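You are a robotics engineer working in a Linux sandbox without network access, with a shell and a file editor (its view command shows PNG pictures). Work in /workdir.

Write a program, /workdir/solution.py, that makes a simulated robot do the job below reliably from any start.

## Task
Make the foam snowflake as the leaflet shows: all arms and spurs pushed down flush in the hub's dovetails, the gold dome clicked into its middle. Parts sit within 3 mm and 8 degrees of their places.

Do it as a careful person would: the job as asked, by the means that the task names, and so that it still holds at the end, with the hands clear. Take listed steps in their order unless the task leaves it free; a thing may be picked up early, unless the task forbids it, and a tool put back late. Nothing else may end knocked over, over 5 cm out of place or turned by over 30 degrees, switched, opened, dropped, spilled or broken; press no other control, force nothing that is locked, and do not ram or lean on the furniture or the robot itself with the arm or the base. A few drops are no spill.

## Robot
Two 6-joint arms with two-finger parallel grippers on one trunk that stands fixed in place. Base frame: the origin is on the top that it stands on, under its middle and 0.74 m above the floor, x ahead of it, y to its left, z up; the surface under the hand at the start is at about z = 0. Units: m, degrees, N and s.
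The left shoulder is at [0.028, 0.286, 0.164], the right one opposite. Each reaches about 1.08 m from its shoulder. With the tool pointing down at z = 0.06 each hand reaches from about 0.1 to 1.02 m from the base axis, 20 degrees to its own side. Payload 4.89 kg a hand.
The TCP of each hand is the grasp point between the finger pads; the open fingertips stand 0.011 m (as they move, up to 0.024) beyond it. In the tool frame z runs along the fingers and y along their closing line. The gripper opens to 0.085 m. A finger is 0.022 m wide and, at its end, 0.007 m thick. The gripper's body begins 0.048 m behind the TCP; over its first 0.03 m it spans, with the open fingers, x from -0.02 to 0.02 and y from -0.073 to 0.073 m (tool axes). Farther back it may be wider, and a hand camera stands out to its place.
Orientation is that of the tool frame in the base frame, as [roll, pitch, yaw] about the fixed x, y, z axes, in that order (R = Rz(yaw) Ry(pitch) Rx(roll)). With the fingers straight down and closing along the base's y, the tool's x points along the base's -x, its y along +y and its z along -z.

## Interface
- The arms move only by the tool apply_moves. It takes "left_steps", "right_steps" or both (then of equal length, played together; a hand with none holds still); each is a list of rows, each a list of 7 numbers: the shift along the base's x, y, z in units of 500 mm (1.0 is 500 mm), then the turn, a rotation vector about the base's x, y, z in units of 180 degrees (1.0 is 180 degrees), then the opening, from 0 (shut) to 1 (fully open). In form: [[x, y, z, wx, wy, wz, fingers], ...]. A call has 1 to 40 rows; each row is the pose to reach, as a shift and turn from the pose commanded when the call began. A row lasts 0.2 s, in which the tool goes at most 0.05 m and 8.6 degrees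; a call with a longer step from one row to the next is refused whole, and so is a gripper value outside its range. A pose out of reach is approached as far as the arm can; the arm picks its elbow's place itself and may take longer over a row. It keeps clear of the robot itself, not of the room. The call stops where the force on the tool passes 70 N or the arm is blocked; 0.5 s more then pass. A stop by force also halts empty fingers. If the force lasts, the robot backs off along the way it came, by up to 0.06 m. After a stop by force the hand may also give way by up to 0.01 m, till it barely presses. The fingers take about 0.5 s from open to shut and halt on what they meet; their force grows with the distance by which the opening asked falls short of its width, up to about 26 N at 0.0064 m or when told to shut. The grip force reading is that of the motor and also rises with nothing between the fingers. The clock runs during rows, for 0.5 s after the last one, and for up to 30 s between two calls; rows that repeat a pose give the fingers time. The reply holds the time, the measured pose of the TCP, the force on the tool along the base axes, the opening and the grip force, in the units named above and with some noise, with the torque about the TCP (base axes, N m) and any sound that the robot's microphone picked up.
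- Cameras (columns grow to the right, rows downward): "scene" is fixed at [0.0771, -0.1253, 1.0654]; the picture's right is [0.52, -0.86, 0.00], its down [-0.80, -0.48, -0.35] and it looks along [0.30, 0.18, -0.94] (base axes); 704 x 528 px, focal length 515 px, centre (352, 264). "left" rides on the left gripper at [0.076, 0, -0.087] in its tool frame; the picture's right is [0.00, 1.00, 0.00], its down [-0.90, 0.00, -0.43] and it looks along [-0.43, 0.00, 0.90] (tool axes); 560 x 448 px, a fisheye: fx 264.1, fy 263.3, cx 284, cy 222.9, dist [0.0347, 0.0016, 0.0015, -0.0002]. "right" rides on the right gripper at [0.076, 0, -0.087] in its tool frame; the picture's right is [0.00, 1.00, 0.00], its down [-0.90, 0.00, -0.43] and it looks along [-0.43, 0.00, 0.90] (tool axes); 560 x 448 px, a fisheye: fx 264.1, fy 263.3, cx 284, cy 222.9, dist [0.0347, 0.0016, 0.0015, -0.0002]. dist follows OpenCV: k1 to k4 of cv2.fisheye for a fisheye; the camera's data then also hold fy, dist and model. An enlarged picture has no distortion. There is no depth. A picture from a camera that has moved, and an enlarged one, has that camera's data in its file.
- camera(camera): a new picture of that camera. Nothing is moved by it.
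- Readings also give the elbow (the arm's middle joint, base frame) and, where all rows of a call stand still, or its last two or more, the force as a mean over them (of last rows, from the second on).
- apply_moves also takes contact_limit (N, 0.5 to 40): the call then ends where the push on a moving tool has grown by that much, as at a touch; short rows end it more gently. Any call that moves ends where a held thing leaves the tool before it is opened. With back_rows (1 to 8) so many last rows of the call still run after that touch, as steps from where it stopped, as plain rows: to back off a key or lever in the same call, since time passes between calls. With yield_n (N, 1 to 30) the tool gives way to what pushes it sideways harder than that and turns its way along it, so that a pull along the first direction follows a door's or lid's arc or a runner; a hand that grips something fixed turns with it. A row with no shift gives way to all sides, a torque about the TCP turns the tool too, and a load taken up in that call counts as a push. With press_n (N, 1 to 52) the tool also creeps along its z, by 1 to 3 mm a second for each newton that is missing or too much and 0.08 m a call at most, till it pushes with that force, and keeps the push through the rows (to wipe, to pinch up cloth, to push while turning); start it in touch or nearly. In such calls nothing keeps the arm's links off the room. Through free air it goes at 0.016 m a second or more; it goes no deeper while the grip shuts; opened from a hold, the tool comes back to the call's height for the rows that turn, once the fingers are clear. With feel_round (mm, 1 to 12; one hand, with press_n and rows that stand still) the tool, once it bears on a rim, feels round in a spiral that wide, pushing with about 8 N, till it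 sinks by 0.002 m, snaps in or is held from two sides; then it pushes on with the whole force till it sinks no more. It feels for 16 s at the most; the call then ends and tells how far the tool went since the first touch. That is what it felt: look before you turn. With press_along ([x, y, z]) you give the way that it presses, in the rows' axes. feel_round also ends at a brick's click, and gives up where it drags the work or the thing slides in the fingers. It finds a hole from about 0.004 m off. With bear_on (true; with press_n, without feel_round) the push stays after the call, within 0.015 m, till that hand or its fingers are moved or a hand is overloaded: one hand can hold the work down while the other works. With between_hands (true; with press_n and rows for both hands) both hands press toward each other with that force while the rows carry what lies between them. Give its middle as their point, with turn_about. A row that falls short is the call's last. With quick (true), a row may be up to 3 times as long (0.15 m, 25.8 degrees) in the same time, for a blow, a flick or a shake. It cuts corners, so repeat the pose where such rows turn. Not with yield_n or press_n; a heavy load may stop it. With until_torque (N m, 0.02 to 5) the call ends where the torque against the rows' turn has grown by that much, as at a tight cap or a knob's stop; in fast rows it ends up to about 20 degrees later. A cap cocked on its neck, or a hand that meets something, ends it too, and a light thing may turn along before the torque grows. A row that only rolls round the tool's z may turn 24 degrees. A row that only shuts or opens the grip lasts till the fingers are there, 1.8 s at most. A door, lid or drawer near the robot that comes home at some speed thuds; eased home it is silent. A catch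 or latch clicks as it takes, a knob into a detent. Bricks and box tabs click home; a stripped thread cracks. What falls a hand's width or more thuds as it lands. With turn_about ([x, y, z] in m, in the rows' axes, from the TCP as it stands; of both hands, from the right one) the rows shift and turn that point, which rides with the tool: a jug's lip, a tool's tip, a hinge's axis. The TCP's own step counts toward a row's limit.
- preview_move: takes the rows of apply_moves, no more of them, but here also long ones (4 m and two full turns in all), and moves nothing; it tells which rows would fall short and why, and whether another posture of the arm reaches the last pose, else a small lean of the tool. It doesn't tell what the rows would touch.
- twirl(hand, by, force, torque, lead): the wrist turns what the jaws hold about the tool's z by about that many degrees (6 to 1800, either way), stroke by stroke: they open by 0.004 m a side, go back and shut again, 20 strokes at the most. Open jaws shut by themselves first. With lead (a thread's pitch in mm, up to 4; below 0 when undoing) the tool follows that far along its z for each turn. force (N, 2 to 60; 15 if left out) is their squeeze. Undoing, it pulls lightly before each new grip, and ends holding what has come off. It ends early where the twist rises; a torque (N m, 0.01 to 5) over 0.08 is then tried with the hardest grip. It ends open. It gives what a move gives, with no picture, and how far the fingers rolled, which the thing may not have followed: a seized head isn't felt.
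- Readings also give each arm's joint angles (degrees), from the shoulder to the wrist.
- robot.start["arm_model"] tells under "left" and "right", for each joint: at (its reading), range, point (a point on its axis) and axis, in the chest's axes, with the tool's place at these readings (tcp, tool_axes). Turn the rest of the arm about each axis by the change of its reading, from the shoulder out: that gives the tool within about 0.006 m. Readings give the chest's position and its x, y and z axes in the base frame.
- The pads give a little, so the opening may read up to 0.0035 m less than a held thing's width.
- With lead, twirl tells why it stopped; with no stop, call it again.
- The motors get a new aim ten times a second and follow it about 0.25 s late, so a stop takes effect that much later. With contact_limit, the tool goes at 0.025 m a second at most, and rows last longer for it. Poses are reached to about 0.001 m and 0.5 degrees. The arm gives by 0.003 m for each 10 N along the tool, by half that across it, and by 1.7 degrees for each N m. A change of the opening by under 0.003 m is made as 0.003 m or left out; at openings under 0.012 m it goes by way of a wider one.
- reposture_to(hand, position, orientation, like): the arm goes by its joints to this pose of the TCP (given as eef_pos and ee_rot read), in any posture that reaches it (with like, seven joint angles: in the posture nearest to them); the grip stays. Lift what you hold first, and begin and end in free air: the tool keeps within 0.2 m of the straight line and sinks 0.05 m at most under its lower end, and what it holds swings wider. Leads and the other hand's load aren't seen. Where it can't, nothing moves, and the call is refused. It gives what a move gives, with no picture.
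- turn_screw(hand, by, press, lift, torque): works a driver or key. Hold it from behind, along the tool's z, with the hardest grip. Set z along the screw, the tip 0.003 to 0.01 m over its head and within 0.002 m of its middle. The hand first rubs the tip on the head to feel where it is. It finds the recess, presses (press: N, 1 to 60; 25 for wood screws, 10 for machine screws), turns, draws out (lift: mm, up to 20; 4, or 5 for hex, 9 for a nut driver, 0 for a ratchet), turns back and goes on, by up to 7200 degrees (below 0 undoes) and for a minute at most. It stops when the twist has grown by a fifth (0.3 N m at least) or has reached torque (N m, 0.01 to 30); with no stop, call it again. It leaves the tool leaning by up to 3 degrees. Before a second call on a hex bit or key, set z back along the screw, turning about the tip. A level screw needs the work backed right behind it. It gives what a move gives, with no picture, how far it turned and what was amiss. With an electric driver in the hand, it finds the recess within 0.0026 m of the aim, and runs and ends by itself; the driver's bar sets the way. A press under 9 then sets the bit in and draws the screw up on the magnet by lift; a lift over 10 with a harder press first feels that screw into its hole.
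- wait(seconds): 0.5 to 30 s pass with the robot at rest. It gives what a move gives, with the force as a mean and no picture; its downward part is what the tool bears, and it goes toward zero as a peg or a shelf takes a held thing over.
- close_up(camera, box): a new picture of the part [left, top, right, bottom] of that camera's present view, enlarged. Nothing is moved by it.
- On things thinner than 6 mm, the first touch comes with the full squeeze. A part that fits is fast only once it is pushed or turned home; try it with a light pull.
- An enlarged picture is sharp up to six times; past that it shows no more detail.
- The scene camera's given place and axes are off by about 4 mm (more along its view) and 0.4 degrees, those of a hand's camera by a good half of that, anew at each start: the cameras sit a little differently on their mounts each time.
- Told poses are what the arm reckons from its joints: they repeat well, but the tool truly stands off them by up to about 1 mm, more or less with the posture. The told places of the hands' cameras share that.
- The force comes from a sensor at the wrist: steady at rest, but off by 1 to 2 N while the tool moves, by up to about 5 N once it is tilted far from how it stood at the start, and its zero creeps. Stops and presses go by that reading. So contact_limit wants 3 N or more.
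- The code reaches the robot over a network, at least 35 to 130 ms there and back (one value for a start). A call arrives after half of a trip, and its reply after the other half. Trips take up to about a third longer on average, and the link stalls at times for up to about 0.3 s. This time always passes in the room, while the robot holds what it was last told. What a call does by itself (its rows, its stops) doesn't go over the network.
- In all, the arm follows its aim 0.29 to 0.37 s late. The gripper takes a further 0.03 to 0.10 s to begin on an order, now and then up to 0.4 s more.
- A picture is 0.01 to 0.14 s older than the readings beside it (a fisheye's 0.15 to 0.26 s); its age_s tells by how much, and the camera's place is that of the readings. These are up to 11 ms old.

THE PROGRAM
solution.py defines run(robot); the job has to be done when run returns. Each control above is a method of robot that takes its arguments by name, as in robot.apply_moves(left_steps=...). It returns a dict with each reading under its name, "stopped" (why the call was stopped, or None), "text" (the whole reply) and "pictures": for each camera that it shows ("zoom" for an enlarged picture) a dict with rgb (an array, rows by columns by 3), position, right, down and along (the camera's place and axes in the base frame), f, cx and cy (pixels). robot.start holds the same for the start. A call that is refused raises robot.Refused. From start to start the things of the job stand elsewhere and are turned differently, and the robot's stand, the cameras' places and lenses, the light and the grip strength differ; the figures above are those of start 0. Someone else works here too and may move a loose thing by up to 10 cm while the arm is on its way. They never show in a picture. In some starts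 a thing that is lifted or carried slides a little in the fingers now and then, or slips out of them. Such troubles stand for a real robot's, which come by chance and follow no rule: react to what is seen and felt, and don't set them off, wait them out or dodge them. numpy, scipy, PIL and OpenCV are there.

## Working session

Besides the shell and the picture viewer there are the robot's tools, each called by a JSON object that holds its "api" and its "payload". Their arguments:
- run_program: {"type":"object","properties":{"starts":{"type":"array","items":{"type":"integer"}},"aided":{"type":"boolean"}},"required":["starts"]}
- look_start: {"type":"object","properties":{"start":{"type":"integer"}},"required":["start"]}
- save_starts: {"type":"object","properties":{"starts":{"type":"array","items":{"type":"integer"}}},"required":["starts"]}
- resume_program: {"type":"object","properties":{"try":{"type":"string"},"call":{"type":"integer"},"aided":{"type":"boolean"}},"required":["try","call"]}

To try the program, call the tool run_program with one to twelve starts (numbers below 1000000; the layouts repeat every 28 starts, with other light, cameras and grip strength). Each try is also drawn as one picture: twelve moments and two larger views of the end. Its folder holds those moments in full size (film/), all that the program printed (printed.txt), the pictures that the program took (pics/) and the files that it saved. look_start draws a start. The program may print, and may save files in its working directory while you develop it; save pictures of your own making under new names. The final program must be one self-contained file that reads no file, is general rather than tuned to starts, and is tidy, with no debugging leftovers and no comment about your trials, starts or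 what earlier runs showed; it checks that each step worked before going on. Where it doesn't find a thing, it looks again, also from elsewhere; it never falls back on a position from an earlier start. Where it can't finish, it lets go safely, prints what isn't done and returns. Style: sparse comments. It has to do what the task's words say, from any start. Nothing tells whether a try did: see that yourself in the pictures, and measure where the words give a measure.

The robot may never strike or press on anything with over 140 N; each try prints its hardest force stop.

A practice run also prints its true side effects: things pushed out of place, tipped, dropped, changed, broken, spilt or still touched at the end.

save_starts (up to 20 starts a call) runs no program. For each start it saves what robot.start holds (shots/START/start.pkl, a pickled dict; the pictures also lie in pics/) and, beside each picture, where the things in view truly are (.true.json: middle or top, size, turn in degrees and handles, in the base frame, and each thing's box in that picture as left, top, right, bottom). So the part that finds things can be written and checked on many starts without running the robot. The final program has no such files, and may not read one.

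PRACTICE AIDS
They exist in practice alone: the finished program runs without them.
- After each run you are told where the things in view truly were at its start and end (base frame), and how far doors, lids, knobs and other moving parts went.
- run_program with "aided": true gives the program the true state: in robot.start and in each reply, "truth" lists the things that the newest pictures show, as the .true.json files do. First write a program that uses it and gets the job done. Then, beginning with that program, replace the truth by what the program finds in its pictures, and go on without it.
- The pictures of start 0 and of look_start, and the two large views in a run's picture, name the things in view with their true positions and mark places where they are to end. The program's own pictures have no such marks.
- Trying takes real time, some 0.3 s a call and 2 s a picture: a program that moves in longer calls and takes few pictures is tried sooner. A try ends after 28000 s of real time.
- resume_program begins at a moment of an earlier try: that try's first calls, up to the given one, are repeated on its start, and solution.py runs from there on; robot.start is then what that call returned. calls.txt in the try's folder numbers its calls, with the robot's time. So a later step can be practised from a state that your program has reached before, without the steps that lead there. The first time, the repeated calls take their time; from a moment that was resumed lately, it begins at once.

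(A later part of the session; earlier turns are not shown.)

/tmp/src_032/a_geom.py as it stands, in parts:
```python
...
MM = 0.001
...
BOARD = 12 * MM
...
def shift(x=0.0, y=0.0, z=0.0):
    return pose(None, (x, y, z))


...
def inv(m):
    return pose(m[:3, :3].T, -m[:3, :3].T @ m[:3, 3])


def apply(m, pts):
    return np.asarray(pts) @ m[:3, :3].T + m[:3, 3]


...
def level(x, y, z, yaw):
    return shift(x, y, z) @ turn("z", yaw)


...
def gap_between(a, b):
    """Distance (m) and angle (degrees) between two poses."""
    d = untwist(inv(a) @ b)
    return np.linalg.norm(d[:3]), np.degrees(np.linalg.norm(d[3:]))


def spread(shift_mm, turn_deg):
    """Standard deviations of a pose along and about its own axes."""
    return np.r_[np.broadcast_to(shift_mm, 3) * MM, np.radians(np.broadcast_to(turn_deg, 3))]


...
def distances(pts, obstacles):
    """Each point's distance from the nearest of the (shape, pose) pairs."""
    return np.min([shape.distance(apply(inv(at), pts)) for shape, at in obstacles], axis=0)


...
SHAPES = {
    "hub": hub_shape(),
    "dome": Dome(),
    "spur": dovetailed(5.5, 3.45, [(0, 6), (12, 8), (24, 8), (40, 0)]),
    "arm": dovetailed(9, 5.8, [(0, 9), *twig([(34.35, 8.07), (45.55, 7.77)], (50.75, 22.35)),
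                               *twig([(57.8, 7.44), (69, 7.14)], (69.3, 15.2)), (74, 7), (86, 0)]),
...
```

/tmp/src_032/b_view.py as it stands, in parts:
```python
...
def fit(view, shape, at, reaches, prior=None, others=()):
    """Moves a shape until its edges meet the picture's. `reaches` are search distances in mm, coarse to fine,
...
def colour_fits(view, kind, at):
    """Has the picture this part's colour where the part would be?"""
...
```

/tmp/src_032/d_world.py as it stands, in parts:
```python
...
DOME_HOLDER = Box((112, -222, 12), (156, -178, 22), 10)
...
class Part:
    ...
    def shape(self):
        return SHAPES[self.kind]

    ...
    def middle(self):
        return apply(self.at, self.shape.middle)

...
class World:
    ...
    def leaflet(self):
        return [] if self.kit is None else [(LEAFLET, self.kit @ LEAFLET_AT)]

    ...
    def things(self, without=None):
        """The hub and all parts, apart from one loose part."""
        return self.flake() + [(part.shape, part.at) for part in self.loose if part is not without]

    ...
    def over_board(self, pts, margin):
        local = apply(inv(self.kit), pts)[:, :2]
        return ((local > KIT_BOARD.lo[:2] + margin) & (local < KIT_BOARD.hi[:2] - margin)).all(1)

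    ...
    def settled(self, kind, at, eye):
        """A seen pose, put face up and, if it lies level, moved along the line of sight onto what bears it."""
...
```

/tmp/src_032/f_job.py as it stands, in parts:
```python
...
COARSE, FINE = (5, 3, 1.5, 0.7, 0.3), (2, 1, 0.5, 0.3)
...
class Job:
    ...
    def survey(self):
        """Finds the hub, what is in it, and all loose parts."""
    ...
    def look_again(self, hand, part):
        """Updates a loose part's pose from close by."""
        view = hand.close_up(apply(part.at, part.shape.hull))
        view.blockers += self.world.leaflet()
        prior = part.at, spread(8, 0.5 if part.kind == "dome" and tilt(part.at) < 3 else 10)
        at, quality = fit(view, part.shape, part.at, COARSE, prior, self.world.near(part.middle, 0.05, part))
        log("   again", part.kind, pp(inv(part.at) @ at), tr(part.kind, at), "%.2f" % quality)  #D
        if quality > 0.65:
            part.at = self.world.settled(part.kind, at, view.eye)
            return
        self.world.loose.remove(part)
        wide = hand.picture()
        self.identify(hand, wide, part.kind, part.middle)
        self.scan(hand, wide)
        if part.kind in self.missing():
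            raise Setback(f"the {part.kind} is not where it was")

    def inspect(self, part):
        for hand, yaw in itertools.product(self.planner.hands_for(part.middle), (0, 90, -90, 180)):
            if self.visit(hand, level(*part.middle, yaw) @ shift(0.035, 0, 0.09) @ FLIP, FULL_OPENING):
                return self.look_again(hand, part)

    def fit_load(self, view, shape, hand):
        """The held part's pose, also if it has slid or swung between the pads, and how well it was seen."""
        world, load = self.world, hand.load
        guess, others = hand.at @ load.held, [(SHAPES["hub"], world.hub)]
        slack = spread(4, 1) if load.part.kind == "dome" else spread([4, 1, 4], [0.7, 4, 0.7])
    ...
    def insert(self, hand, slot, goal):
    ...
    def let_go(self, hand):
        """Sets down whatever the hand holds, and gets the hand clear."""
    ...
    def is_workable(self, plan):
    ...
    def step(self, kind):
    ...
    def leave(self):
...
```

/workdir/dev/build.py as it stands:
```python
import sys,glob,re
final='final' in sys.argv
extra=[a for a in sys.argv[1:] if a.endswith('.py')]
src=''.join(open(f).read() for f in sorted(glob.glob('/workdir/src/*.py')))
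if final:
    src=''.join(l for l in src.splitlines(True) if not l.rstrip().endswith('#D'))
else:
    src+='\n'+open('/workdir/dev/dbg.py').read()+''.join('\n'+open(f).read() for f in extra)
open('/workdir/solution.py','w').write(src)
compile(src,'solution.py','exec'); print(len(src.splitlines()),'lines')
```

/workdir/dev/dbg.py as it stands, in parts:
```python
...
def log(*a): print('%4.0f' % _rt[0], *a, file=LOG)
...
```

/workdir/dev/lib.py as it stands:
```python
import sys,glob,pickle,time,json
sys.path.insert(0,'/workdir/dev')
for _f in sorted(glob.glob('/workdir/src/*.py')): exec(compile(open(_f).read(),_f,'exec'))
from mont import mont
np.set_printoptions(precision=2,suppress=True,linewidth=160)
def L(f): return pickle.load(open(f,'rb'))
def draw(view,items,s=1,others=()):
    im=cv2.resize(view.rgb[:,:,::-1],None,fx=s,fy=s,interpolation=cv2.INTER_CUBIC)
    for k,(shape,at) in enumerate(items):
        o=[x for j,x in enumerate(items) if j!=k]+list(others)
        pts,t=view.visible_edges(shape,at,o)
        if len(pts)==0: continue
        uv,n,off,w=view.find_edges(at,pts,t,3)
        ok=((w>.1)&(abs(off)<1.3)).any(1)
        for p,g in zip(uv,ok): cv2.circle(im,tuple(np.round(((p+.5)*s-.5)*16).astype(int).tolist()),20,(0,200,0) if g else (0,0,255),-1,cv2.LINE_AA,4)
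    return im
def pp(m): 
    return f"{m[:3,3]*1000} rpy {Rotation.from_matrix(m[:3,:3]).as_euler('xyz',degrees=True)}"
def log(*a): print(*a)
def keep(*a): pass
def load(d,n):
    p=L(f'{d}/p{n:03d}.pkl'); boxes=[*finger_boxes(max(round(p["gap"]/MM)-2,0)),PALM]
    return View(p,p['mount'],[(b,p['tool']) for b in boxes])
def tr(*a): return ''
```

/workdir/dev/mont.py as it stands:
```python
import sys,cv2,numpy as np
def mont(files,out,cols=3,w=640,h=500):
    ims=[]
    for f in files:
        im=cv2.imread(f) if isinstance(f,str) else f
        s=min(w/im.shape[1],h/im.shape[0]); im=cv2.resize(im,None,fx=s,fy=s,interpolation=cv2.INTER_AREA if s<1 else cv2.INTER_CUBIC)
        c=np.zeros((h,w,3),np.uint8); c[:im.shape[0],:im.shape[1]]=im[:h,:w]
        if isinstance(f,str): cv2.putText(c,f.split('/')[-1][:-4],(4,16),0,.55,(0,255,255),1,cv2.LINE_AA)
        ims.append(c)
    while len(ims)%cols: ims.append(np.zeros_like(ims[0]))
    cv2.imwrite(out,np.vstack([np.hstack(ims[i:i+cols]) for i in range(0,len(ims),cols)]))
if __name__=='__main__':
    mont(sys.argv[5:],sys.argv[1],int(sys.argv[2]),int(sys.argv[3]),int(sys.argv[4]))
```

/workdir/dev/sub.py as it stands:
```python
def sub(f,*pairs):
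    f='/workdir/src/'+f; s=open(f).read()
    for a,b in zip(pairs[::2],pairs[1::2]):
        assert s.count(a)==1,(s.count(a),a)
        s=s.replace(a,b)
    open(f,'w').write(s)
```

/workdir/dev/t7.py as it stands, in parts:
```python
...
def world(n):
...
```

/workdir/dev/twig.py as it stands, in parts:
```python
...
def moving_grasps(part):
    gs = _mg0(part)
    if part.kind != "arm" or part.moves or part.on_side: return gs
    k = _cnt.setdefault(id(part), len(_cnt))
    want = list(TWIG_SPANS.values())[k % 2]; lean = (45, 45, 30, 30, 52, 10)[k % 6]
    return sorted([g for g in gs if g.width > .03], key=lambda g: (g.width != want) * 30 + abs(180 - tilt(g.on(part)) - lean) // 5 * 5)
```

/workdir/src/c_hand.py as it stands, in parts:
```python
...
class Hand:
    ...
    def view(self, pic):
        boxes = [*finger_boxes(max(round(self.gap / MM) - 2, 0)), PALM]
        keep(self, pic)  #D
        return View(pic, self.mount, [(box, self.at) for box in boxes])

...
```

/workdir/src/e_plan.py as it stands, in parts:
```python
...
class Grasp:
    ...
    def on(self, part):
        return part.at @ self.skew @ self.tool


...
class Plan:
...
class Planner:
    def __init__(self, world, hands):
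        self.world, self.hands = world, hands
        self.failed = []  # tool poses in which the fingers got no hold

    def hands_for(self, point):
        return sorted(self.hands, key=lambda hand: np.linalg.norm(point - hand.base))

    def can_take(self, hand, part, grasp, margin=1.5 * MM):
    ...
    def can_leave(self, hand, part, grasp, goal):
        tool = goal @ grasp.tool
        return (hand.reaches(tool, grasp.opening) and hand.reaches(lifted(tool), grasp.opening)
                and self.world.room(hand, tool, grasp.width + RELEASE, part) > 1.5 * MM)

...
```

View /tmp/m.png

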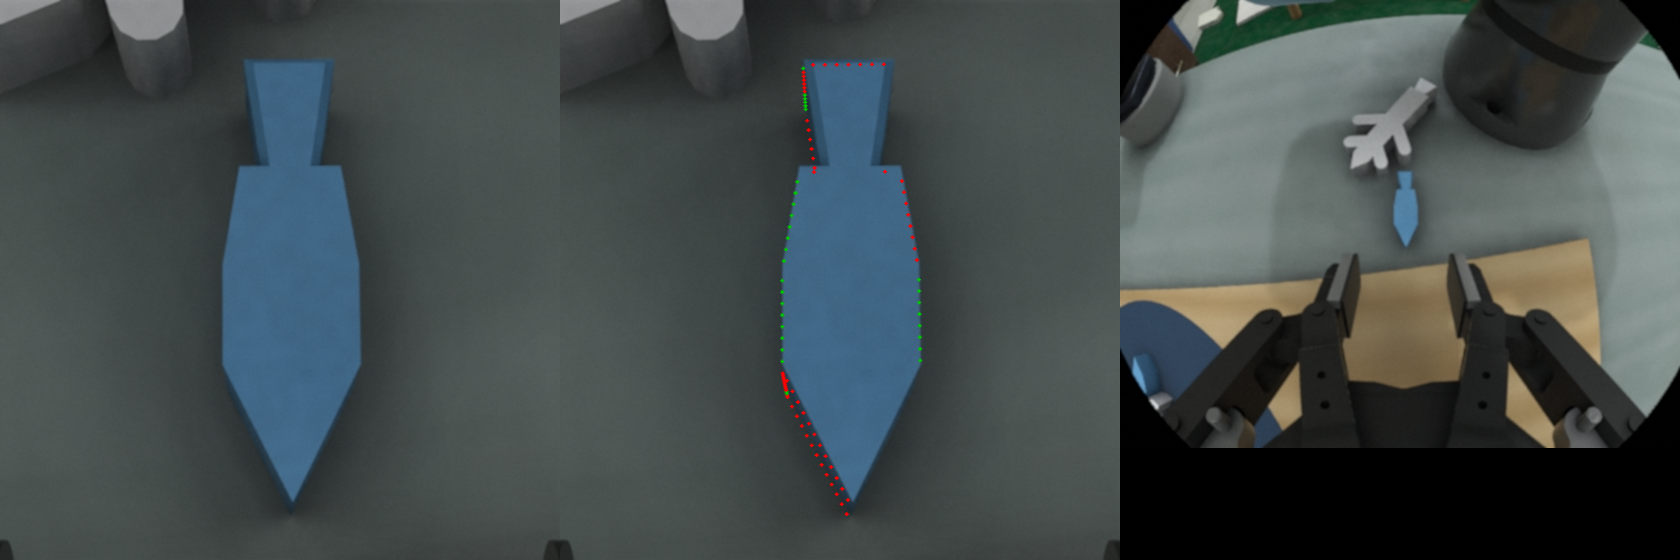

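```bash
cd /workdir; cat > dev/t23.py <<'E'
from lib import *
v=load('runs/035_start323',127); S=SHAPES['spur']
g=level(.17704,.29223,.01,-7.15)@shift(*-S.middle)
at,q=fit(v,S,g,COARSE,(g,spread(8,10))); print(pp(inv(g)@at),q,colour_fits(v,'spur',at))
im=draw(v,[(S,at)],2)
cv2.imwrite('/tmp/m.png',im[:,300:850])
E
python dev/t23.py
```

```text
[0.12 0.92 0.27] rpy [ 0.24 -0.66  0.11] 0.5644280910491943 True
```

View /tmp/m.png

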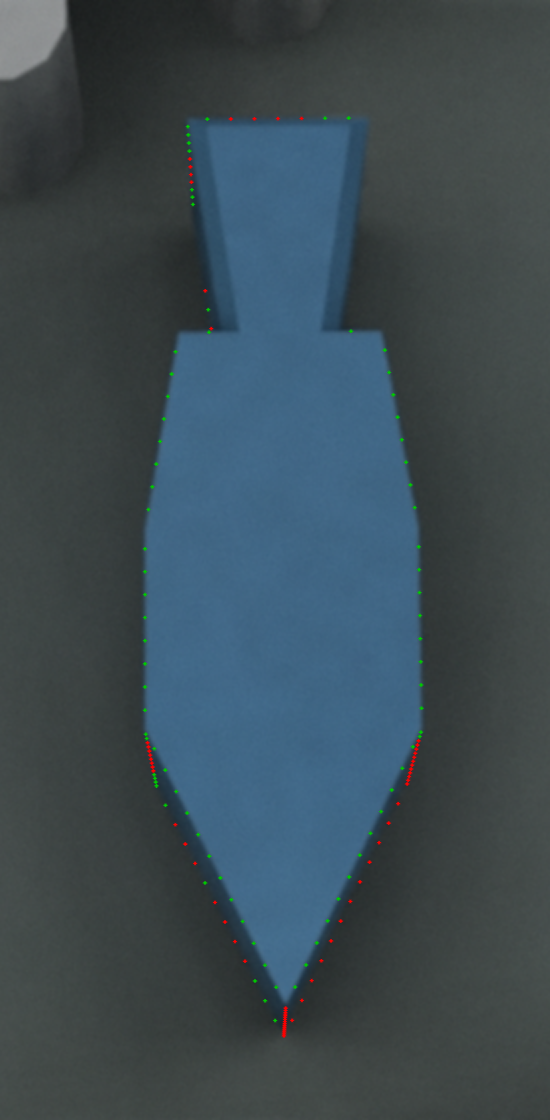

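```bash
cd /workdir; python - <<'E'
import sys; sys.path.insert(0,'dev')
from sub import sub
sub('f_job.py','''        if quality > 0.65:
            part.at = self.world.settled(part.kind, at, view.eye)
''','''        unmoved = np.less(gap_between(part.at, at), (5 * MM, 5)).all() and colour_fits(view, part.kind, at)
        if quality > (0.45 if unmoved else 0.65):
            part.at = self.world.settled(part.kind, at, view.eye)
''',
'''        self.look_again(hand, part)
        distance, angle = gap_between(before, part.at)
        moved = part not in self.world.loose or distance > 10 * MM or angle > 12
        if moved or not self.planner.can_take(hand, part, grasp, 0):
            return
''','''        self.planner.failed.append(grasp.on(part))  # until the part is seen to lie as planned
        self.look_again(hand, part)
        distance, angle = gap_between(before, part.at)
        if part not in self.world.loose or distance > 10 * MM or angle > 12:
            return
        self.planner.failed.pop()
        if not self.planner.can_take(hand, part, grasp, 0):
            return
''')
sub('e_plan.py','''# tool poses in which the fingers got no hold''','''# tool poses that did not lead to a hold''')
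E
python dev/build.py; awk '$2>360 && $2<381' runs/035_start323/calls.txt | tr '\n' ';'; grep -h " again " runs/03[345]_*/log.txt runs/026_*/log.txt | awk '$NF<0.7 && $NF>0.3' | grep -v "178. 293" | cut -c1-170 | head -20
```

```text
1680 lines
292 361.3 s apply_moves;293 363.6 s apply_moves;294 363.7 s close_up;295 365.5 s apply_moves;296 366.8 s apply_moves;297 368.5 s apply_moves;298 368.6 s close_up;299 374.4 s apply_moves;300 374.5 s preview_move;301 379.2 s apply_moves;302 379.3 s close_up;303 379.4 s camera;304 379.6 s close_up;305 380.3 s close_up;
```

{"api": "resume_program", "payload": {"try": "035_start323", "call": 299, "aided": true}}

```text
start 323: the program ran to its end; ended at 904 s after 383 calls; force stops 0; side effects: none; picture: runs/036_start323/film.png
truly, at the start (base frame, m): snowflake arm middle [0.217, 0.419, 0.022], turned -65.0 degrees; snowflake spur middle [0.178, 0.293, 0.01], turned -7.0 degrees; snowflake arm middle [0.358, -0.369, 0.022], turned -10.0 degrees; snowflake spur middle [0.477, -0.087, 0.022], turned 36.0 degrees; snowflake arm middle [0.5, 0.358, 0.022], turned -18.0 degrees; snowflake spur middle [0.267, 0.006, 0.022], turned -107.0 degrees; snowflake arm middle [0.191, -0.1, 0.018], turned -173.0 degrees; snowflake spur middle [0.433, -0.176, 0.022], turned -63.0 degrees; snowflake arm middle [0.489, 0.148, 0.022], turned 90.0 degrees; snowflake spur middle [0.302, 0.129, 0.022], turned -120.0 degrees; snowflake arm middle [0.33, -0.213, 0.022], turned 145.0 degrees; snowflake spur middle [0.185, -0.257, 0.01], turned 113.0 degrees; centre dome middle [0.549, -0.23, 0.028], turned -9.0 degrees; snowflake leaflet middle [0.636, 0.03, 0.145], turned -90.0 degrees; snowflake kit board middle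 [0.479, 0.03, 0.012], turned -90.0 degrees; snowflake hub middle [0.377, 0.03, 0.022], turned -90.0 degrees
truly, at the end (base frame, m): snowflake arm middle [0.457, 0.076, 0.022], turned 30.0 degrees; snowflake spur middle [0.343, 0.09, 0.022], turned 119.0 degrees; snowflake arm middle [0.457, -0.016, 0.022], turned -30.0 degrees; snowflake spur middle [0.412, 0.09, 0.022], turned 60.0 degrees; snowflake arm middle [0.377, -0.062, 0.022], turned -90.0 degrees; snowflake spur middle [0.343, -0.03, 0.022], turned -120.0 degrees; snowflake arm middle [0.298, 0.076, 0.022], turned 150.0 degrees; snowflake spur middle [0.412, -0.029, 0.022], turned -59.0 degrees; snowflake arm middle [0.297, -0.016, 0.022], turned -150.0 degrees; snowflake spur middle [0.308, 0.03, 0.022], turned -180.0 degrees; snowflake arm middle [0.378, 0.123, 0.022], turned 90.0 degrees; snowflake spur middle [0.446, 0.03, 0.022], turned 0.0 degrees; centre dome middle [0.377, 0.03, 0.038], turned 21.0 degrees
Looking again: stopped in row 17 (left hand): the held thing left the tool; the commanded pose is now the measured one.
The snowflake is complete.
```

```bash
cd /workdir; python dev/sum.py runs/036_* runs/035_start325 runs/035_start335 | sed 's/\((pv) \)\{3,\}/(pv...) /g' | cut -c1-300; grep -E "PLAN|again" runs/036_start323/log.txt | head -6 | cut -c1-200
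```

```text
036_start323 t 904 Fmax 5 load 0.75/0.90 hub 0.83/0.89 again 0.59/0.94
   lS> lS4 lA7 lA9 rA5 rA3 rA> rA11 lA> * !natslip lA> lA1 rD12 * ~snap {felt 0.3}
035_start325 t 741 Fmax 7 load 0.51/0.85 hub 0.82/0.88 again 0.81/0.96
   rA> * {placed [ 0.14 -0.31 0.01] 28.688809218812594} lA> * {placed [0.19 0.42 0.01] 30.736493910475048} rS0 rS4 rS6 rS8 * lS2 lS>F lS10 lA7 lA9 lA> lA3 lA> lA1 rA> rA5 rA> rA11 rD12 * ~snap {felt 0.1}
035_start335 t 742 Fmax 5 load 0.69/0.85 hub 0.84/0.89 again 0.10/0.96
   rA> * {placed [ 0.12 -0.31 0.01] 33.38919711423493} lA> {placed [0.12 0.3 0.01] -23.215361304580384} lS10 lS6 lS0 lS8 lS> * lS2 rS>F rS>F * rS4 rS4 rA5 rA9 lA1 lA3 lA> lA11 * rA> rA7 rD12 * ~snap {felt 0.3}
 537 PLAN left spur [176.72 292.53  10.  ] rpy [ 0.    0.   -7.14] slot None lean 36 roll 0 w 16 skew 0 [243.17 260.    22.  ] rpy [0. 0. 0.]
 542    again spur [0.55 0.73 0.2 ] rpy [-0.32 -0.06  0.06] TRUE [178. 293.  10.] yaw -7 tilt 0 seen-true [-0.63  0.2   0.21] 0.59
 558 PLAN left spur [256.17 260.    22.  ] rpy [0. 0. 0.] slot 4 lean 0 roll 0 w 16 skew 0 
 562    again spur [-0.55  0.08  0.07] rpy [-0.04  0.25 -0.88] TRUE [256. 260.  22.] yaw -1 tilt 0 seen-true [-0.38 -0.12  0.01] 1.00
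 587 PLAN left arm [488.3 148.6  22. ] rpy [ 0.    0.   89.86] slot 7 lean 0 roll 0 w 18 skew 0 
 590    again arm [-0.61  0.02  0.18] rpy [0.04 0.29 0.07] TRUE [489. 148.  22.] yaw 90 tilt 0 seen-true [-0.76 -0.01 -0.  ] 0.96
```

```bash
cd /workdir; cat > dev/scramble.py <<'E'
def _scramble(self, count=8):
    self.survey()
    W, P = self.world, self.planner
    rng = np.random.default_rng(int(abs(self.robot.start["left_eef_pos"][0] + self.robot.start["pictures"]["scene"]["position"][0] * 100) * 1e4))
    parts = [W.loose[i] for i in rng.permutation(len(W.loose))[:count]]
    parts.sort(key=lambda p: p.middle[1])
    for part in parts:
        if part not in W.loose or part.on_side: continue
        hand = P.hands_for(part.middle)[0]
        allg = moving_grasps(part)
        gs = [g for g in allg[:400:4] + allg[400::12] if P.can_take(hand, part, g)]
        done = False
        for _ in range(80):
            dx = rng.uniform(-.215, -.135) if rng.random() < .55 and part.kind != "dome" else rng.uniform(-.14, .15)
            dy = rng.uniform(-.1, .41) * hand.side
            m = W.hub[:3, 3] + [dx, dy, 0]
            if min(np.linalg.norm((m - h.base)[:2]) for h in self.hands) < .125: continue
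            goal = level(*m, rng.uniform(0, 360)) @ shift(*-part.shape.middle)
            pts = apply(goal, part.shape.hull)
            goal = shift(z=BOARD * W.over_board(pts, -.003).any() - pts[:, 2].min() + .001) @ goal
            pts = apply(goal, part.shape.hull)
            if distances(pts, W.things(part) + W.leaflet() + [(DOME_HOLDER, W.kit)]).min() < .012: continue
            for g in itertools.islice((g for g in gs[:60] if P.can_leave(hand, part, g, goal)), 2):
                plan = Plan(hand, part, g, goal)
                if self.is_workable(plan):
                    self.choose = lambda kind: plan
                    try: self.step(part.kind)
                    except Setback as e: log("prep", e); self.let_go(hand); self.survey()
                    del self.choose
                    done = True; break
            if done: break
    self.leave()
_run1 = _run
def _run(robot):
    _scramble(Job(robot))
    log("note ||||")
    return _run1(robot)
E
python dev/build.py dev/scramble.py; python - <<'E'
import pickle; d=pickle.load(open('/workdir/shots/0/start.pkl','rb')); print(d.keys(), d['pictures']['scene']['position'])
E
```

```text
1718 lines
dict_keys(['stopped', 'text', 't', 'left_eef_pos', 'left_ee_rot', 'left_wrist_force', 'left_torque', 'left_finger_gap', 'left_grasp_force', 'left_joint angles', 'left_elbow', 'right_eef_pos', 'right_ee_rot', 'right_wrist_force', 'right_torque', 'right_finger_gap', 'right_grasp_force', 'right_joint angles', 'right_elbow', 'chest position', 'chest axes', 'pictures', 'arm_model']) [ 0.0771 -0.1253  1.0654]
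```

{"api": "run_program", "payload": {"starts": [336,338,346,348,356,359,361,343], "aided": true}}

```text
start 336: the program ran to its end; ended at 986 s after 691 calls; force stops 0; side effects: none; picture: runs/037_start336/film.png
truly, at the start (base frame, m): snowflake arm middle [0.284, 0.366, 0.022], turned -162.0 degrees; snowflake spur middle [0.186, 0.33, 0.01], turned -30.0 degrees; snowflake arm middle [0.252, -0.106, 0.022], turned -88.0 degrees; snowflake spur middle [0.474, -0.072, 0.022], turned -8.0 degrees; snowflake arm middle [0.211, 0.161, 0.019], turned 83.0 degrees; snowflake spur middle [0.171, 0.061, 0.01], turned -179.0 degrees; snowflake arm middle [0.263, -0.297, 0.022], turned 3.0 degrees; snowflake spur middle [0.387, -0.115, 0.022], turned -26.0 degrees; snowflake arm middle [0.401, 0.304, 0.022], turned 93.0 degrees; snowflake spur middle [0.414, 0.127, 0.022], turned 141.0 degrees; snowflake arm middle [0.392, -0.313, 0.022], turned 60.0 degrees; snowflake spur middle [0.371, -0.177, 0.022], turned -43.0 degrees; centre dome middle [0.511, -0.335, 0.028], turned -22.0 degrees; snowflake leaflet middle [0.636, -0.02, 0.145], turned -90.0 degrees; snowflake kit board middle [0.479, -0.02, 0.012], turned -90.0 degrees; snowflake hub middle [0.377, -0.02, 0.022], turned -90.0 degrees
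truly, at the end (base frame, m): snowflake arm middle [0.457, 0.027, 0.022], turned 30.0 degrees; snowflake spur middle [0.342, -0.08, 0.022], turned -120.0 degrees; snowflake arm middle [0.297, -0.066, 0.022], turned -150.0 degrees; snowflake spur middle [0.412, 0.04, 0.022], turned 60.0 degrees; snowflake arm middle [0.377, 0.072, 0.022], turned 90.0 degrees; snowflake spur middle [0.308, -0.02, 0.022], turned -180.0 degrees; snowflake arm middle [0.457, -0.066, 0.022], turned -30.0 degrees; snowflake spur middle [0.446, -0.02, 0.022], turned 0.0 degrees; snowflake arm middle [0.377, -0.112, 0.022], turned -90.0 degrees; snowflake spur middle [0.343, 0.04, 0.022], turned 120.0 degrees; snowflake arm middle [0.297, 0.026, 0.022], turned 150.0 degrees; snowflake spur middle [0.412, -0.08, 0.022], turned -60.0 degrees; centre dome middle [0.377, -0.02, 0.038], turned 8.0 degrees
Looking again: the spur is not where it was.
Looking again: no spur is to be had.
The snowflake is complete.

start 338: the program ran to its end; ended at 875 s after 596 calls; force stops 0; side effects: none; picture: runs/037_start338/film.png
truly, at the start (base frame, m): snowflake arm middle [0.195, 0.173, 0.018], turned -3.0 degrees; snowflake spur middle [0.39, 0.187, 0.022], turned -165.0 degrees; snowflake arm middle [0.207, -0.256, 0.02], turned -153.0 degrees; snowflake spur middle [0.214, 0.038, 0.021], turned -28.0 degrees; snowflake arm middle [0.297, 0.476, 0.022], turned 11.0 degrees; snowflake spur middle [0.191, 0.403, 0.008], turned -118.0 degrees; snowflake arm middle [0.194, -0.142, 0.018], turned -178.0 degrees; snowflake spur middle [0.31, -0.152, 0.022], turned -101.0 degrees; snowflake arm middle [0.332, 0.367, 0.022], turned 52.0 degrees; snowflake spur middle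 [0.484, 0.046, 0.022], turned 159.0 degrees; snowflake arm middle [0.486, -0.229, 0.022], turned 101.0 degrees; snowflake spur middle [0.47, -0.065, 0.022], turned -30.0 degrees; centre dome middle [0.591, -0.181, 0.028], turned 12.0 degrees; snowflake leaflet middle [0.636, 0.08, 0.145], turned -90.0 degrees; snowflake kit board middle [0.479, 0.08, 0.012], turned -90.0 degrees; snowflake hub middle [0.377, 0.08, 0.022], turned -90.0 degrees
truly, at the end (base frame, m): snowflake arm middle [0.378, -0.012, 0.022], turned -90.0 degrees; snowflake spur middle [0.412, 0.02, 0.022], turned -60.0 degrees; snowflake arm middle [0.298, 0.126, 0.022], turned 150.0 degrees; snowflake spur middle [0.412, 0.14, 0.022], turned 60.0 degrees; snowflake arm middle [0.297, 0.034, 0.022], turned -150.0 degrees; snowflake spur middle [0.446, 0.08, 0.022], turned 0.0 degrees; snowflake arm middle [0.378, 0.172, 0.022], turned 90.0 degrees; snowflake spur middle [0.308, 0.08, 0.022], turned -179.0 degrees; snowflake arm middle [0.457, 0.126, 0.022], turned 30.0 degrees; snowflake spur middle [0.343, 0.14, 0.022], turned 120.0 degrees; snowflake arm middle [0.458, 0.034, 0.022], turned -30.0 degrees; snowflake spur middle [0.343, 0.021, 0.022], turned -120.0 degrees; centre dome middle [0.377, 0.08, 0.038], turned 38.0 degrees
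Looking again: stopped in row 3 (right hand): the held thing left the tool; the commanded pose is now the measured one.
The snowflake is complete.

start 346: the program ran to its end; ended at 1004 s after 797 calls; force stops 0; side effects: none; picture: runs/037_start346/film.png
truly, at the start (base frame, m): snowflake arm middle [0.215, 0.362, 0.022], turned -63.0 degrees; snowflake spur middle [0.323, 0.159, 0.022], turned 175.0 degrees; snowflake arm middle [0.15, -0.072, 0.018], turned 131.0 degrees; snowflake spur middle [0.26, -0.026, 0.022], turned -28.0 degrees; snowflake arm middle [0.326, 0.365, 0.022], turned 121.0 degrees; snowflake spur middle [0.256, 0.189, 0.022], turned 35.0 degrees; snowflake arm middle [0.19, 0.055, 0.022], turned -92.0 degrees; snowflake spur middle [0.201, -0.311, 0.022], turned -15.0 degrees; snowflake arm middle [0.455, 0.446, 0.022], turned -174.0 degrees; snowflake spur middle [0.444, -0.039, 0.022], turned 95.0 degrees; snowflake arm middle [0.27, -0.221, 0.022], turned 105.0 degrees; snowflake spur middle [0.151, -0.219, 0.017], turned -24.0 degrees; centre dome middle [0.517, -0.223, 0.028], turned -147.0 degrees; snowflake leaflet middle [0.586, 0.08, 0.145], turned -90.0 degrees; snowflake kit board middle [0.429, 0.08, 0.012], turned -90.0 degrees; snowflake hub middle [0.327, 0.08, 0.022], turned -90.0 degrees
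truly, at the end (base frame, m): snowflake arm middle [0.407, 0.126, 0.022], turned 30.0 degrees; snowflake spur middle [0.362, 0.02, 0.022], turned -59.0 degrees; snowflake arm middle [0.327, -0.012, 0.022], turned -90.0 degrees; snowflake spur middle [0.396, 0.08, 0.022], turned -1.0 degrees; snowflake arm middle [0.407, 0.034, 0.022], turned -30.0 degrees; snowflake spur middle [0.292, 0.02, 0.022], turned -120.0 degrees; snowflake arm middle [0.248, 0.034, 0.022], turned -150.0 degrees; snowflake spur middle [0.257, 0.08, 0.022], turned 180.0 degrees; snowflake arm middle [0.327, 0.172, 0.022], turned 90.0 degrees; snowflake spur middle [0.293, 0.14, 0.022], turned 120.0 degrees; snowflake arm middle [0.247, 0.126, 0.022], turned 150.0 degrees; snowflake spur middle [0.362, 0.141, 0.022], turned 60.0 degrees; centre dome middle [0.327, 0.08, 0.038], turned 34.0 degrees
Looking again: the spur is not between the fingers.
The snowflake is complete.

start 348: the program ran to its end; ended at 959 s after 618 calls; force stops 0; side effects: none; picture: runs/037_start348/film.png
truly, at the start (base frame, m): snowflake arm middle [0.191, 0.347, 0.022], turned 5.0 degrees; snowflake spur middle [0.291, 0.363, 0.022], turned 171.0 degrees; snowflake arm middle [0.419, -0.187, 0.022], turned 52.0 degrees; snowflake spur middle [0.147, -0.217, 0.016], turned 36.0 degrees; snowflake arm middle [0.13, -0.004, 0.01], turned -92.0 degrees; snowflake spur middle [0.391, 0.167, 0.022], turned -125.0 degrees; snowflake arm middle [0.311, -0.321, 0.022], turned -95.0 degrees; snowflake spur middle [0.327, -0.13, 0.022], turned -73.0 degrees; snowflake arm middle [0.123, 0.167, 0.01], turned 136.0 degrees; snowflake spur middle [0.387, 0.089, 0.022], turned 60.0 degrees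; snowflake arm middle [0.413, -0.298, 0.022], turned -12.0 degrees; snowflake spur middle [0.448, -0.091, 0.022], turned 11.0 degrees; centre dome middle [0.533, -0.287, 0.028], turned -19.0 degrees; snowflake leaflet middle [0.586, -0.02, 0.145], turned -90.0 degrees; snowflake kit board middle [0.429, -0.02, 0.012], turned -90.0 degrees; snowflake hub middle [0.327, -0.02, 0.022], turned -90.0 degrees
truly, at the end (base frame, m): snowflake arm middle [0.247, -0.066, 0.022], turned -150.0 degrees; snowflake spur middle [0.292, -0.08, 0.022], turned -120.0 degrees; snowflake arm middle [0.327, 0.073, 0.022], turned 90.0 degrees; snowflake spur middle [0.396, -0.02, 0.022], turned 0.0 degrees; snowflake arm middle [0.407, -0.066, 0.022], turned -30.0 degrees; snowflake spur middle [0.258, -0.02, 0.022], turned -179.0 degrees; snowflake arm middle [0.407, 0.026, 0.022], turned 30.0 degrees; snowflake spur middle [0.292, 0.04, 0.022], turned 120.0 degrees; snowflake arm middle [0.327, -0.112, 0.022], turned -90.0 degrees; snowflake spur middle [0.361, 0.04, 0.022], turned 60.0 degrees; snowflake arm middle [0.248, 0.027, 0.022], turned 150.0 degrees; snowflake spur middle [0.361, -0.079, 0.022], turned -60.0 degrees; centre dome middle [0.327, -0.019, 0.038], turned 15.0 degrees
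Looking again: stopped in row 6 (right hand): the held thing left the tool; the commanded pose is now the measured one.
The snowflake is complete.

start 356: the program ran to its end; ended at 1038 s after 1004 calls; force stops 0; side effects: none; picture: runs/037_start356/film.png
truly, at the start (base frame, m): snowflake arm middle [0.125, 0.008, 0.01], turned 42.0 degrees; snowflake spur middle [0.384, 0.119, 0.022], turned -134.0 degrees; snowflake arm middle [0.215, -0.339, 0.022], turned -17.0 degrees; snowflake spur middle [0.149, -0.244, 0.01], turned 55.0 degrees; snowflake arm middle [0.305, 0.366, 0.022], turned 98.0 degrees; snowflake spur middle [0.285, 0.109, 0.022], turned -16.0 degrees; snowflake arm middle [0.206, -0.132, 0.022], turned 52.0 degrees; snowflake spur middle [0.324, -0.221, 0.022], turned -142.0 degrees; snowflake arm middle [0.236, 0.205, 0.022], turned -57.0 degrees; snowflake spur middle [0.228, 0.039, 0.022], turned -94.0 degrees; snowflake arm middle [0.363, -0.349, 0.022], turned -33.0 degrees; snowflake spur middle [0.422, 0.029, 0.022], turned 116.0 degrees; centre dome middle [0.461, -0.22, 0.029], turned -90.0 degrees; snowflake leaflet middle [0.586, -0.02, 0.145], turned -90.0 degrees; snowflake kit board middle [0.429, -0.02, 0.012], turned -90.0 degrees; snowflake hub middle [0.327, -0.02, 0.022], turned -90.0 degrees
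truly, at the end (base frame, m): snowflake arm middle [0.248, -0.066, 0.022], turned -150.0 degrees; snowflake spur middle [0.257, -0.02, 0.022], turned 180.0 degrees; snowflake arm middle [0.407, -0.066, 0.022], turned -30.0 degrees; snowflake spur middle [0.292, 0.04, 0.022], turned 120.0 degrees; snowflake arm middle [0.327, 0.072, 0.022], turned 90.0 degrees; snowflake spur middle [0.396, -0.02, 0.022], turned 0.0 degrees; snowflake arm middle [0.247, 0.026, 0.022], turned 150.0 degrees; snowflake spur middle [0.293, -0.08, 0.022], turned -119.0 degrees; snowflake arm middle [0.327, -0.112, 0.022], turned -90.0 degrees; snowflake spur middle [0.362, -0.08, 0.022], turned -60.0 degrees; snowflake arm middle [0.407, 0.026, 0.022], turned 30.0 degrees; snowflake spur middle [0.361, 0.04, 0.022], turned 60.0 degrees; centre dome middle [0.336, -0.252, 0.028], turned -130.0 degrees
Looking again: the dome does not enter the hub.
Looking again: the dome does not enter the hub.
Looking again: no dome is to be had.
Looking again: the dome does not enter the hub.
Looking again: no dome is to be had.
Looking again: no dome is to be had.
Looking again: no dome is to be had.
Looking again: no dome is to be had.
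Looking again: no dome is to be had.
Looking again: the dome is not where it was.
Looking again: no dome is to be had.
Looking again: the dome is not where it was.
Looking again: no dome is to be had.
Looking again: no dome is to be had.
Looking again: no dome is to be had.
Not done, still to be seated: 1 dome

start 359: the program ran to its end; ended at 888 s after 601 calls; force stops 0; side effects: none; picture: runs/037_start359/film.png
truly, at the start (base frame, m): snowflake arm middle [0.199, 0.113, 0.022], turned -6.0 degrees; snowflake spur middle [0.197, -0.01, 0.022], turned -115.0 degrees; snowflake arm middle [0.258, -0.332, 0.022], turned 180.0 degrees; snowflake spur middle [0.324, 0.088, 0.022], turned -101.0 degrees; snowflake arm middle [0.391, 0.193, 0.022], turned -37.0 degrees; snowflake spur middle [0.359, 0.384, 0.022], turned 98.0 degrees; snowflake arm middle [0.194, -0.114, 0.022], turned -137.0 degrees; snowflake spur middle [0.367, -0.142, 0.022], turned 19.0 degrees; snowflake arm middle [0.462, 0.313, 0.022], turned -176.0 degrees; snowflake spur middle [0.209, 0.357, 0.022], turned 129.0 degrees; snowflake arm middle [0.437, -0.375, 0.022], turned -100.0 degrees; snowflake spur middle [0.311, -0.255, 0.022], turned -23.0 degrees; centre dome middle [0.49, -0.278, 0.028], turned 78.0 degrees; snowflake leaflet middle [0.586, -0.02, 0.145], turned -90.0 degrees; snowflake kit board middle [0.429, -0.02, 0.012], turned -90.0 degrees; snowflake hub middle [0.327, -0.02, 0.022], turned -90.0 degrees
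truly, at the end (base frame, m): snowflake arm middle [0.247, -0.066, 0.022], turned -150.0 degrees; snowflake spur middle [0.293, -0.08, 0.022], turned -120.0 degrees; snowflake arm middle [0.327, 0.073, 0.022], turned 90.0 degrees; snowflake spur middle [0.258, -0.02, 0.022], turned -179.0 degrees; snowflake arm middle [0.327, -0.113, 0.022], turned -90.0 degrees; snowflake spur middle [0.362, 0.04, 0.022], turned 60.0 degrees; snowflake arm middle [0.247, 0.027, 0.022], turned 150.0 degrees; snowflake spur middle [0.292, 0.04, 0.022], turned 120.0 degrees; snowflake arm middle [0.407, 0.026, 0.022], turned 30.0 degrees; snowflake spur middle [0.397, -0.02, 0.022], turned 0.0 degrees; snowflake arm middle [0.407, -0.066, 0.022], turned -30.0 degrees; snowflake spur middle [0.362, -0.08, 0.022], turned -60.0 degrees; centre dome middle [0.327, -0.02, 0.038], turned 108.0 degrees
The snowflake is complete.

start 361: the program ran to its end; ended at 904 s after 606 calls; force stops 0; side effects: none; picture: runs/037_start361/film.png
truly, at the start (base frame, m): snowflake arm middle [0.24, 0.401, 0.022], turned 91.0 degrees; snowflake spur middle [0.176, 0.407, 0.022], turned 96.0 degrees; snowflake arm middle [0.204, -0.212, 0.022], turned 3.0 degrees; snowflake spur middle [0.128, -0.062, 0.01], turned 121.0 degrees; snowflake arm middle [0.36, 0.471, 0.022], turned 74.0 degrees; snowflake spur middle [0.15, 0.251, 0.01], turned -119.0 degrees; snowflake arm middle [0.199, 0.085, 0.022], turned -169.0 degrees; snowflake spur middle [0.433, 0.128, 0.022], turned -59.0 degrees; snowflake arm middle [0.418, 0.259, 0.022], turned -15.0 degrees; snowflake spur middle [0.245, 0.253, 0.022], turned 33.0 degrees; snowflake arm middle [0.442, -0.214, 0.022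], turned -151.0 degrees; snowflake spur middle [0.322, -0.183, 0.022], turned -152.0 degrees; centre dome middle [0.483, -0.124, 0.028], turned 88.0 degrees; snowflake leaflet middle [0.586, 0.13, 0.145], turned -90.0 degrees; snowflake kit board middle [0.429, 0.13, 0.012], turned -90.0 degrees; snowflake hub middle [0.327, 0.13, 0.022], turned -90.0 degrees
truly, at the end (base frame, m): snowflake arm middle [0.327, 0.223, 0.022], turned 90.0 degrees; snowflake spur middle [0.362, 0.19, 0.022], turned 59.0 degrees; snowflake arm middle [0.248, 0.177, 0.022], turned 149.0 degrees; snowflake spur middle [0.362, 0.07, 0.022], turned -60.0 degrees; snowflake arm middle [0.407, 0.084, 0.022], turned -30.0 degrees; snowflake spur middle [0.396, 0.13, 0.022], turned 0.0 degrees; snowflake arm middle [0.248, 0.084, 0.022], turned -150.0 degrees; snowflake spur middle [0.292, 0.07, 0.022], turned -120.0 degrees; snowflake arm middle [0.327, 0.038, 0.022], turned -90.0 degrees; snowflake spur middle [0.257, 0.13, 0.022], turned 180.0 degrees; snowflake arm middle [0.407, 0.176, 0.022], turned 30.0 degrees; snowflake spur middle [0.293, 0.19, 0.022], turned 120.0 degrees; centre dome middle [0.327, 0.13, 0.038], turned 118.0 degrees
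The snowflake is complete.

start 343: the program ran to its end; ended at 805 s after 544 calls; force stops 0; side effects: none; picture: runs/037_start343/film.png
truly, at the start (base frame, m): snowflake arm middle [0.234, 0.362, 0.022], turned -38.0 degrees; snowflake spur middle [0.38, 0.213, 0.022], turned 177.0 degrees; snowflake arm middle [0.313, -0.181, 0.022], turned -109.0 degrees; snowflake spur middle [0.342, 0.009, 0.022], turned 162.0 degrees; snowflake arm middle [0.219, 0.17, 0.022], turned 180.0 degrees; snowflake spur middle [0.376, 0.308, 0.022], turned 102.0 degrees; snowflake arm middle [0.22, -0.008, 0.023], turned 177.0 degrees; snowflake spur middle [0.42, -0.076, 0.022], turned 0.0 degrees; snowflake arm middle [0.409, 0.486, 0.022], turned 76.0 degrees; snowflake spur middle [0.501, 0.302, 0.022], turned -103.0 degrees; snowflake arm middle [0.42, -0.153, 0.022], turned 98.0 degrees; snowflake spur middle [0.241, 0.091, 0.022], turned -174.0 degrees; centre dome middle [0.538, -0.186, 0.028], turned -60.0 degrees; snowflake leaflet middle [0.636, 0.13, 0.145], turned -90.0 degrees; snowflake hub middle [0.377, 0.13, 0.022], turned -90.0 degrees; snowflake kit board middle [0.479, 0.13, 0.012], turned -90.0 degrees
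truly, at the end (base frame, m): snowflake arm middle [0.377, 0.038, 0.022], turned -90.0 degrees; snowflake spur middle [0.343, 0.189, 0.022], turned 121.0 degrees; snowflake arm middle [0.456, 0.084, 0.022], turned -31.0 degrees; snowflake spur middle [0.342, 0.07, 0.022], turned -120.0 degrees; snowflake arm middle [0.296, 0.083, 0.022], turned -150.0 degrees; snowflake spur middle [0.446, 0.13, 0.022], turned 0.0 degrees; snowflake arm middle [0.297, 0.176, 0.022], turned 151.0 degrees; snowflake spur middle [0.412, 0.19, 0.022], turned 60.0 degrees; snowflake arm middle [0.457, 0.176, 0.022], turned 29.0 degrees; snowflake spur middle [0.308, 0.13, 0.022], turned -180.0 degrees; snowflake arm middle [0.377, 0.223, 0.022], turned 90.0 degrees; snowflake spur middle [0.412, 0.07, 0.022], turned -60.0 degrees; centre dome middle [0.377, 0.13, 0.038], turned -31.0 degrees
The snowflake is complete.
```

```bash
cd /workdir; python dev/sum.py runs/037_* | sed 's/\((pv) \)\{3,\}/(pv...) /g' | tr -d '\n' | sed 's/037_/\n037_/g; s/  */ /g' | sed -E 's/(again [0-9.]+\/[0-9.]+).*\{\|\|\|\|\}/\1 |/' | cut -c1-420; echo; n=$(grep -n "PLAN.*dome.*slot 12" runs/037_start356/log.txt | head -1 | cut -d: -f1); sed -n "$n,$((n+45))p" runs/037_start356/log.txt | sed -E 's/err \[[^]]*\]//' | cut -c1-190
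```

```text
037_start336 t 986 Fmax 4 load 0.62/0.85 hub 0.83/0.90 again 0.01/0.96 | rS0 rS2 rS4 rS6 lS> !!line 413: the spur is not where it was lS> lA> * !!line 496: no spur is to be had rS10 lS> lS> lS8 lA7 lA1 lA1 lA9 rA5 rA> rA11 lA> * lA3 rD12 * ~snap {felt 0.2}
037_start338 t 875 Fmax 6 load 0.63/0.86 hub 0.83/0.89 again 0.72/0.95 | lS6 lS2 lS10 rS8 rS4 lS>F lS>F lS0 lA1 {bottomed 1.6} lA7 rA5 rA3 rA11 lA> lA9 rD> * !natslip rD> * rD12 * ~snap {felt 0.5}
037_start343 t 805 Fmax 3 load 0.65/0.88 hub 0.83/0.90 again 0.28/0.95 | rS2 lS8 lS0 lS10 lS6 lS4 lA7 lA1 rA5 rA3 rA> rA11 lA> * lA9 lA9 rD12 * ~snap {felt -0.4}
037_start346 t 1004 Fmax 7 load 0.61/0.84 hub 0.81/0.89 again 0.10/0.94 | rS4 rS0 lS8 !!line 500: the spur is not between the fingers lS8 * {bottomed 3.3} lS10 {bottomed 2.7} lD> rS> rS> * rS2 rS> rS6 * lA11 lA1 * lA3 rA5 rA7 rA> rA9 * {bottomed 4.4} lD12 * ~snap {felt 0.5}
037_start348 t 959 Fmax 5 load 0.64/0.83 hub 0.84/0.90 again 0.25/0.96 | rS4 lS2 * lS6 * rS10 rS> * rS0 lS> lS> lS8 lA7 lA9 rA11 rA5 rA1 rA1 rA> rA3 rA3 rA3 rD12 * ~thud !natslip rD12 * ~snap {felt 0.1}
037_start356 t 1038 Fmax 9 load 0.56/0.82 hub 0.82/0.89 again 0.25/0.73 | rS8 rS4 * lS2 lS10 lS0 lS6 * rA5 * {bottomed 2.8} rA1 lA7 lA9 lA3 {bottomed 1.9} rA> rA11 rD12 rD12 * {blocked 1.0} {blocked 0.1} {blocked -1.1} {blocked -0.6} !!line 776: the dome does not enter the hub lD12 lD12 lD12 lD12 * {blocked 0.8} * {blocked 0.2} {blocked -0.3} {blocked -0.5} !!line 905: the dome does not enter the hub !!line 950: no d
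037_start359 t 888 Fmax 4 load 0.49/0.83 hub 0.79/0.88 again 0.79/0.94 | rS8 rS4 rS10 lS6 lS2 lS> lS0 rA5 rA11 lA7 lA9 lA> lA1 rA> * rA3 rD12 * ~snap {felt 1.2}
037_start361 t 904 Fmax 4 load 0.53/0.88 hub 0.83/0.89 again 0.08/0.97 | lS8 * lS6 * rS4 rS10 rS10 lS> lS0 lS> (pv) * lS2 * lA1 lA9 lA> lA11 lA> lA3 lA> lA7 rA> * rA5 rD12 * ~snap {felt 0.6}

 637 PLAN right dome [ 475.28 -261.5    34.6 ] rpy [   6.4    19.62 -154.76] slot 12 lean 21 roll 0 w 43 skew 0 
 644    mv r [ 448.5 -264.7  107.2]  F [-0.1  0.3 -1.1] gap 61.1 
 644    pic 190 r (560, 560)
 644    again dome [-0.65  0.47 -2.01] rpy [6.35 3.63 0.92] TRUE [ 478. -262.   28.] yaw 159 tilt 161 seen-true [-1.15  0.95  2.86] 0.73
 644 PLAN right dome [ 475.96 -260.99   32.65] rpy [  13.24   23.12 -153.33] slot 12 lean 26 roll 0 w 43 skew 0 
 647    mv r [ 441.7 -257.9  102.9]  F [-0.3  0.4 -1.4] gap 61.1 
 647    pic 191 r (560, 560)
 647    again dome [ 1.1  -1.91  0.37] rpy [-8.93 -4.73  1.41] TRUE [ 478. -262.   28.] yaw 159 tilt 161 seen-true [-2.11  1.61  2.67] 0.68
 648    mv r [ 460.5 -263.9   78. ]  F [-0.3  0.1 -0.5] gap 61.1 
 650    mv r [ 470.1 -261.8   49.3]  F [-0.6  0.6 -1. ] gap 61.1 
 652    mv r [ 470.2 -261.9   49.6]  F [-0.7  0.6 -0.4] gap 44.2 
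 653    mv r [ 458.3 -264.3   98.1]  F [-0.4  1.1 -1.5] gap 44.2 
 655    mv r [325.6 -20.8  97.3]  F [-0.2  0.1 -0.5] gap 44.2 
 657    mv r [326.4 -20.9  82. ]  F [-0.3  0.  -0.3] gap 44.2 
 657    pic 192 r (560, 560)
 657    load [ 0.45 -0.21 -1.93] rpy [-0.1   0.47  0.  ] TRUE [327. -22.  59.] yaw -165 tilt 172 seen-true [-0.96  0.97  1.26] 0.93
 657    hub [326.23 -19.73  21.62] rpy [ 0.07 -0.29 -0.02] TRUE [327. -20.  22.] yaw -90 tilt 0 seen-true [-0.77  0.27 -0.38] 0.94
 658    mv r [326.9 -20.2  70.4]  F [-0.5  0.1  0.1] gap 44.2 
 658    pic 193 r (560, 560)
 658    load [ 0.44  0.86 -1.15] rpy [-0.07  0.19 -0.01] TRUE [328. -21.  47.] yaw -165 tilt 172 seen-true [-1.49  0.48  1.85] 0.78
 658    hub [326.26 -19.77  21.79] rpy [ 0.11 -0.29  0.01] TRUE [327. -20.  22.] yaw -90 tilt 0 seen-true [-0.74  0.23 -0.21] 0.88
 658    error [-0.01  0.08 -0.09 -0.05  0.15 -0.04]
 660    mv r [327.4 -20.   69. ]  F [-0.5  0.3  1.1] gap 44.2 stopped in row 8 (right hand): the force on the tool changed by as much as was asked; the 
 660 note blocked 1.0
 662    mv r [325.9 -18.7  83.6]  F [-0.3  0.2 -0.7] gap 44.2 
 662    pic 194 r (560, 560)
 662    load [ 0.05 -0.19  0.17] rpy [0.08 0.38 0.01] TRUE [327. -20.  60.] yaw -165 tilt 172 seen-true [-1.53  0.56  1.64] 0.87
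 662    hub [326.43 -19.95  21.7 ] rpy [ 0.08 -0.3  -0.  ] TRUE [327. -20.  22.] yaw -90 tilt 0 seen-true [-0.57  0.05 -0.3 ] 0.89
 663    mv r [326.7 -19.1  71.9]  F [-0.7  0.2  0. ] gap 44.2 
 663    pic 195 r (560, 560)
 663    load [-0.21 -0.25  0.16] rpy [0.13 0.1  0.  ] TRUE [327. -20.  49.] yaw -165 tilt 172 seen-true [-0.89  0.21  0.93] 0.82
 663    hub [326.31 -19.86  21.41] rpy [ 0.11 -0.3   0.02] TRUE [327. -20.  22.] yaw -90 tilt 0 seen-true [-0.69  0.14 -0.59] 0.92
 663    error [-0.11  0.05  0.19  0.15  0.08 -0.02]
 665    mv r [327.3 -18.9  68.9]  F [-1.3 -0.8  7.8] gap 44.2 
 665 note blocked 0.1
 667    mv r [326.1 -18.6  84.1]  F [-0.3  0.6 -1. ] gap 44.2 
 667    pic 196 r (560, 560)
 667    load [-0.32 -0.69  1.56] rpy [0.04 0.2  0.  ] TRUE [327. -20.  61.] yaw -165 tilt 172 seen-true [-1.55  0.61  1.52] 0.88
 667    hub [325.9  -19.83  21.91] rpy [ 0.09 -0.3   0.08] TRUE [327. -20.  22.] yaw -90 tilt 0 seen-true [-1.1   0.17 -0.09] 0.91
 668    mv r [324.9 -18.7  73.4]  F [-0.9  0.6  0. ] gap 44.2 
 668    pic 197 r (560, 560)
 668    load [-0.4  -0.86  1.21] rpy [0.03 0.02 0.  ] TRUE [326. -20.  50.] yaw -165 tilt 172 seen-true [-1.84  0.43  1.62] 0.82
 668    hub [325.83 -19.86  21.72] rpy [ 0.1  -0.3   0.06] TRUE [327. -20.  22.] yaw -90 tilt 0 seen-true [-1.17  0.14 -0.28] 0.91
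 668    error [ 0.08 -0.23  0.15  0.04  0.01  0.02]
 670    mv r [326.3 -19.   69. ]  F [-0.9 -0.4  5.1] gap 44.2 
 670 note blocked -1.1
```

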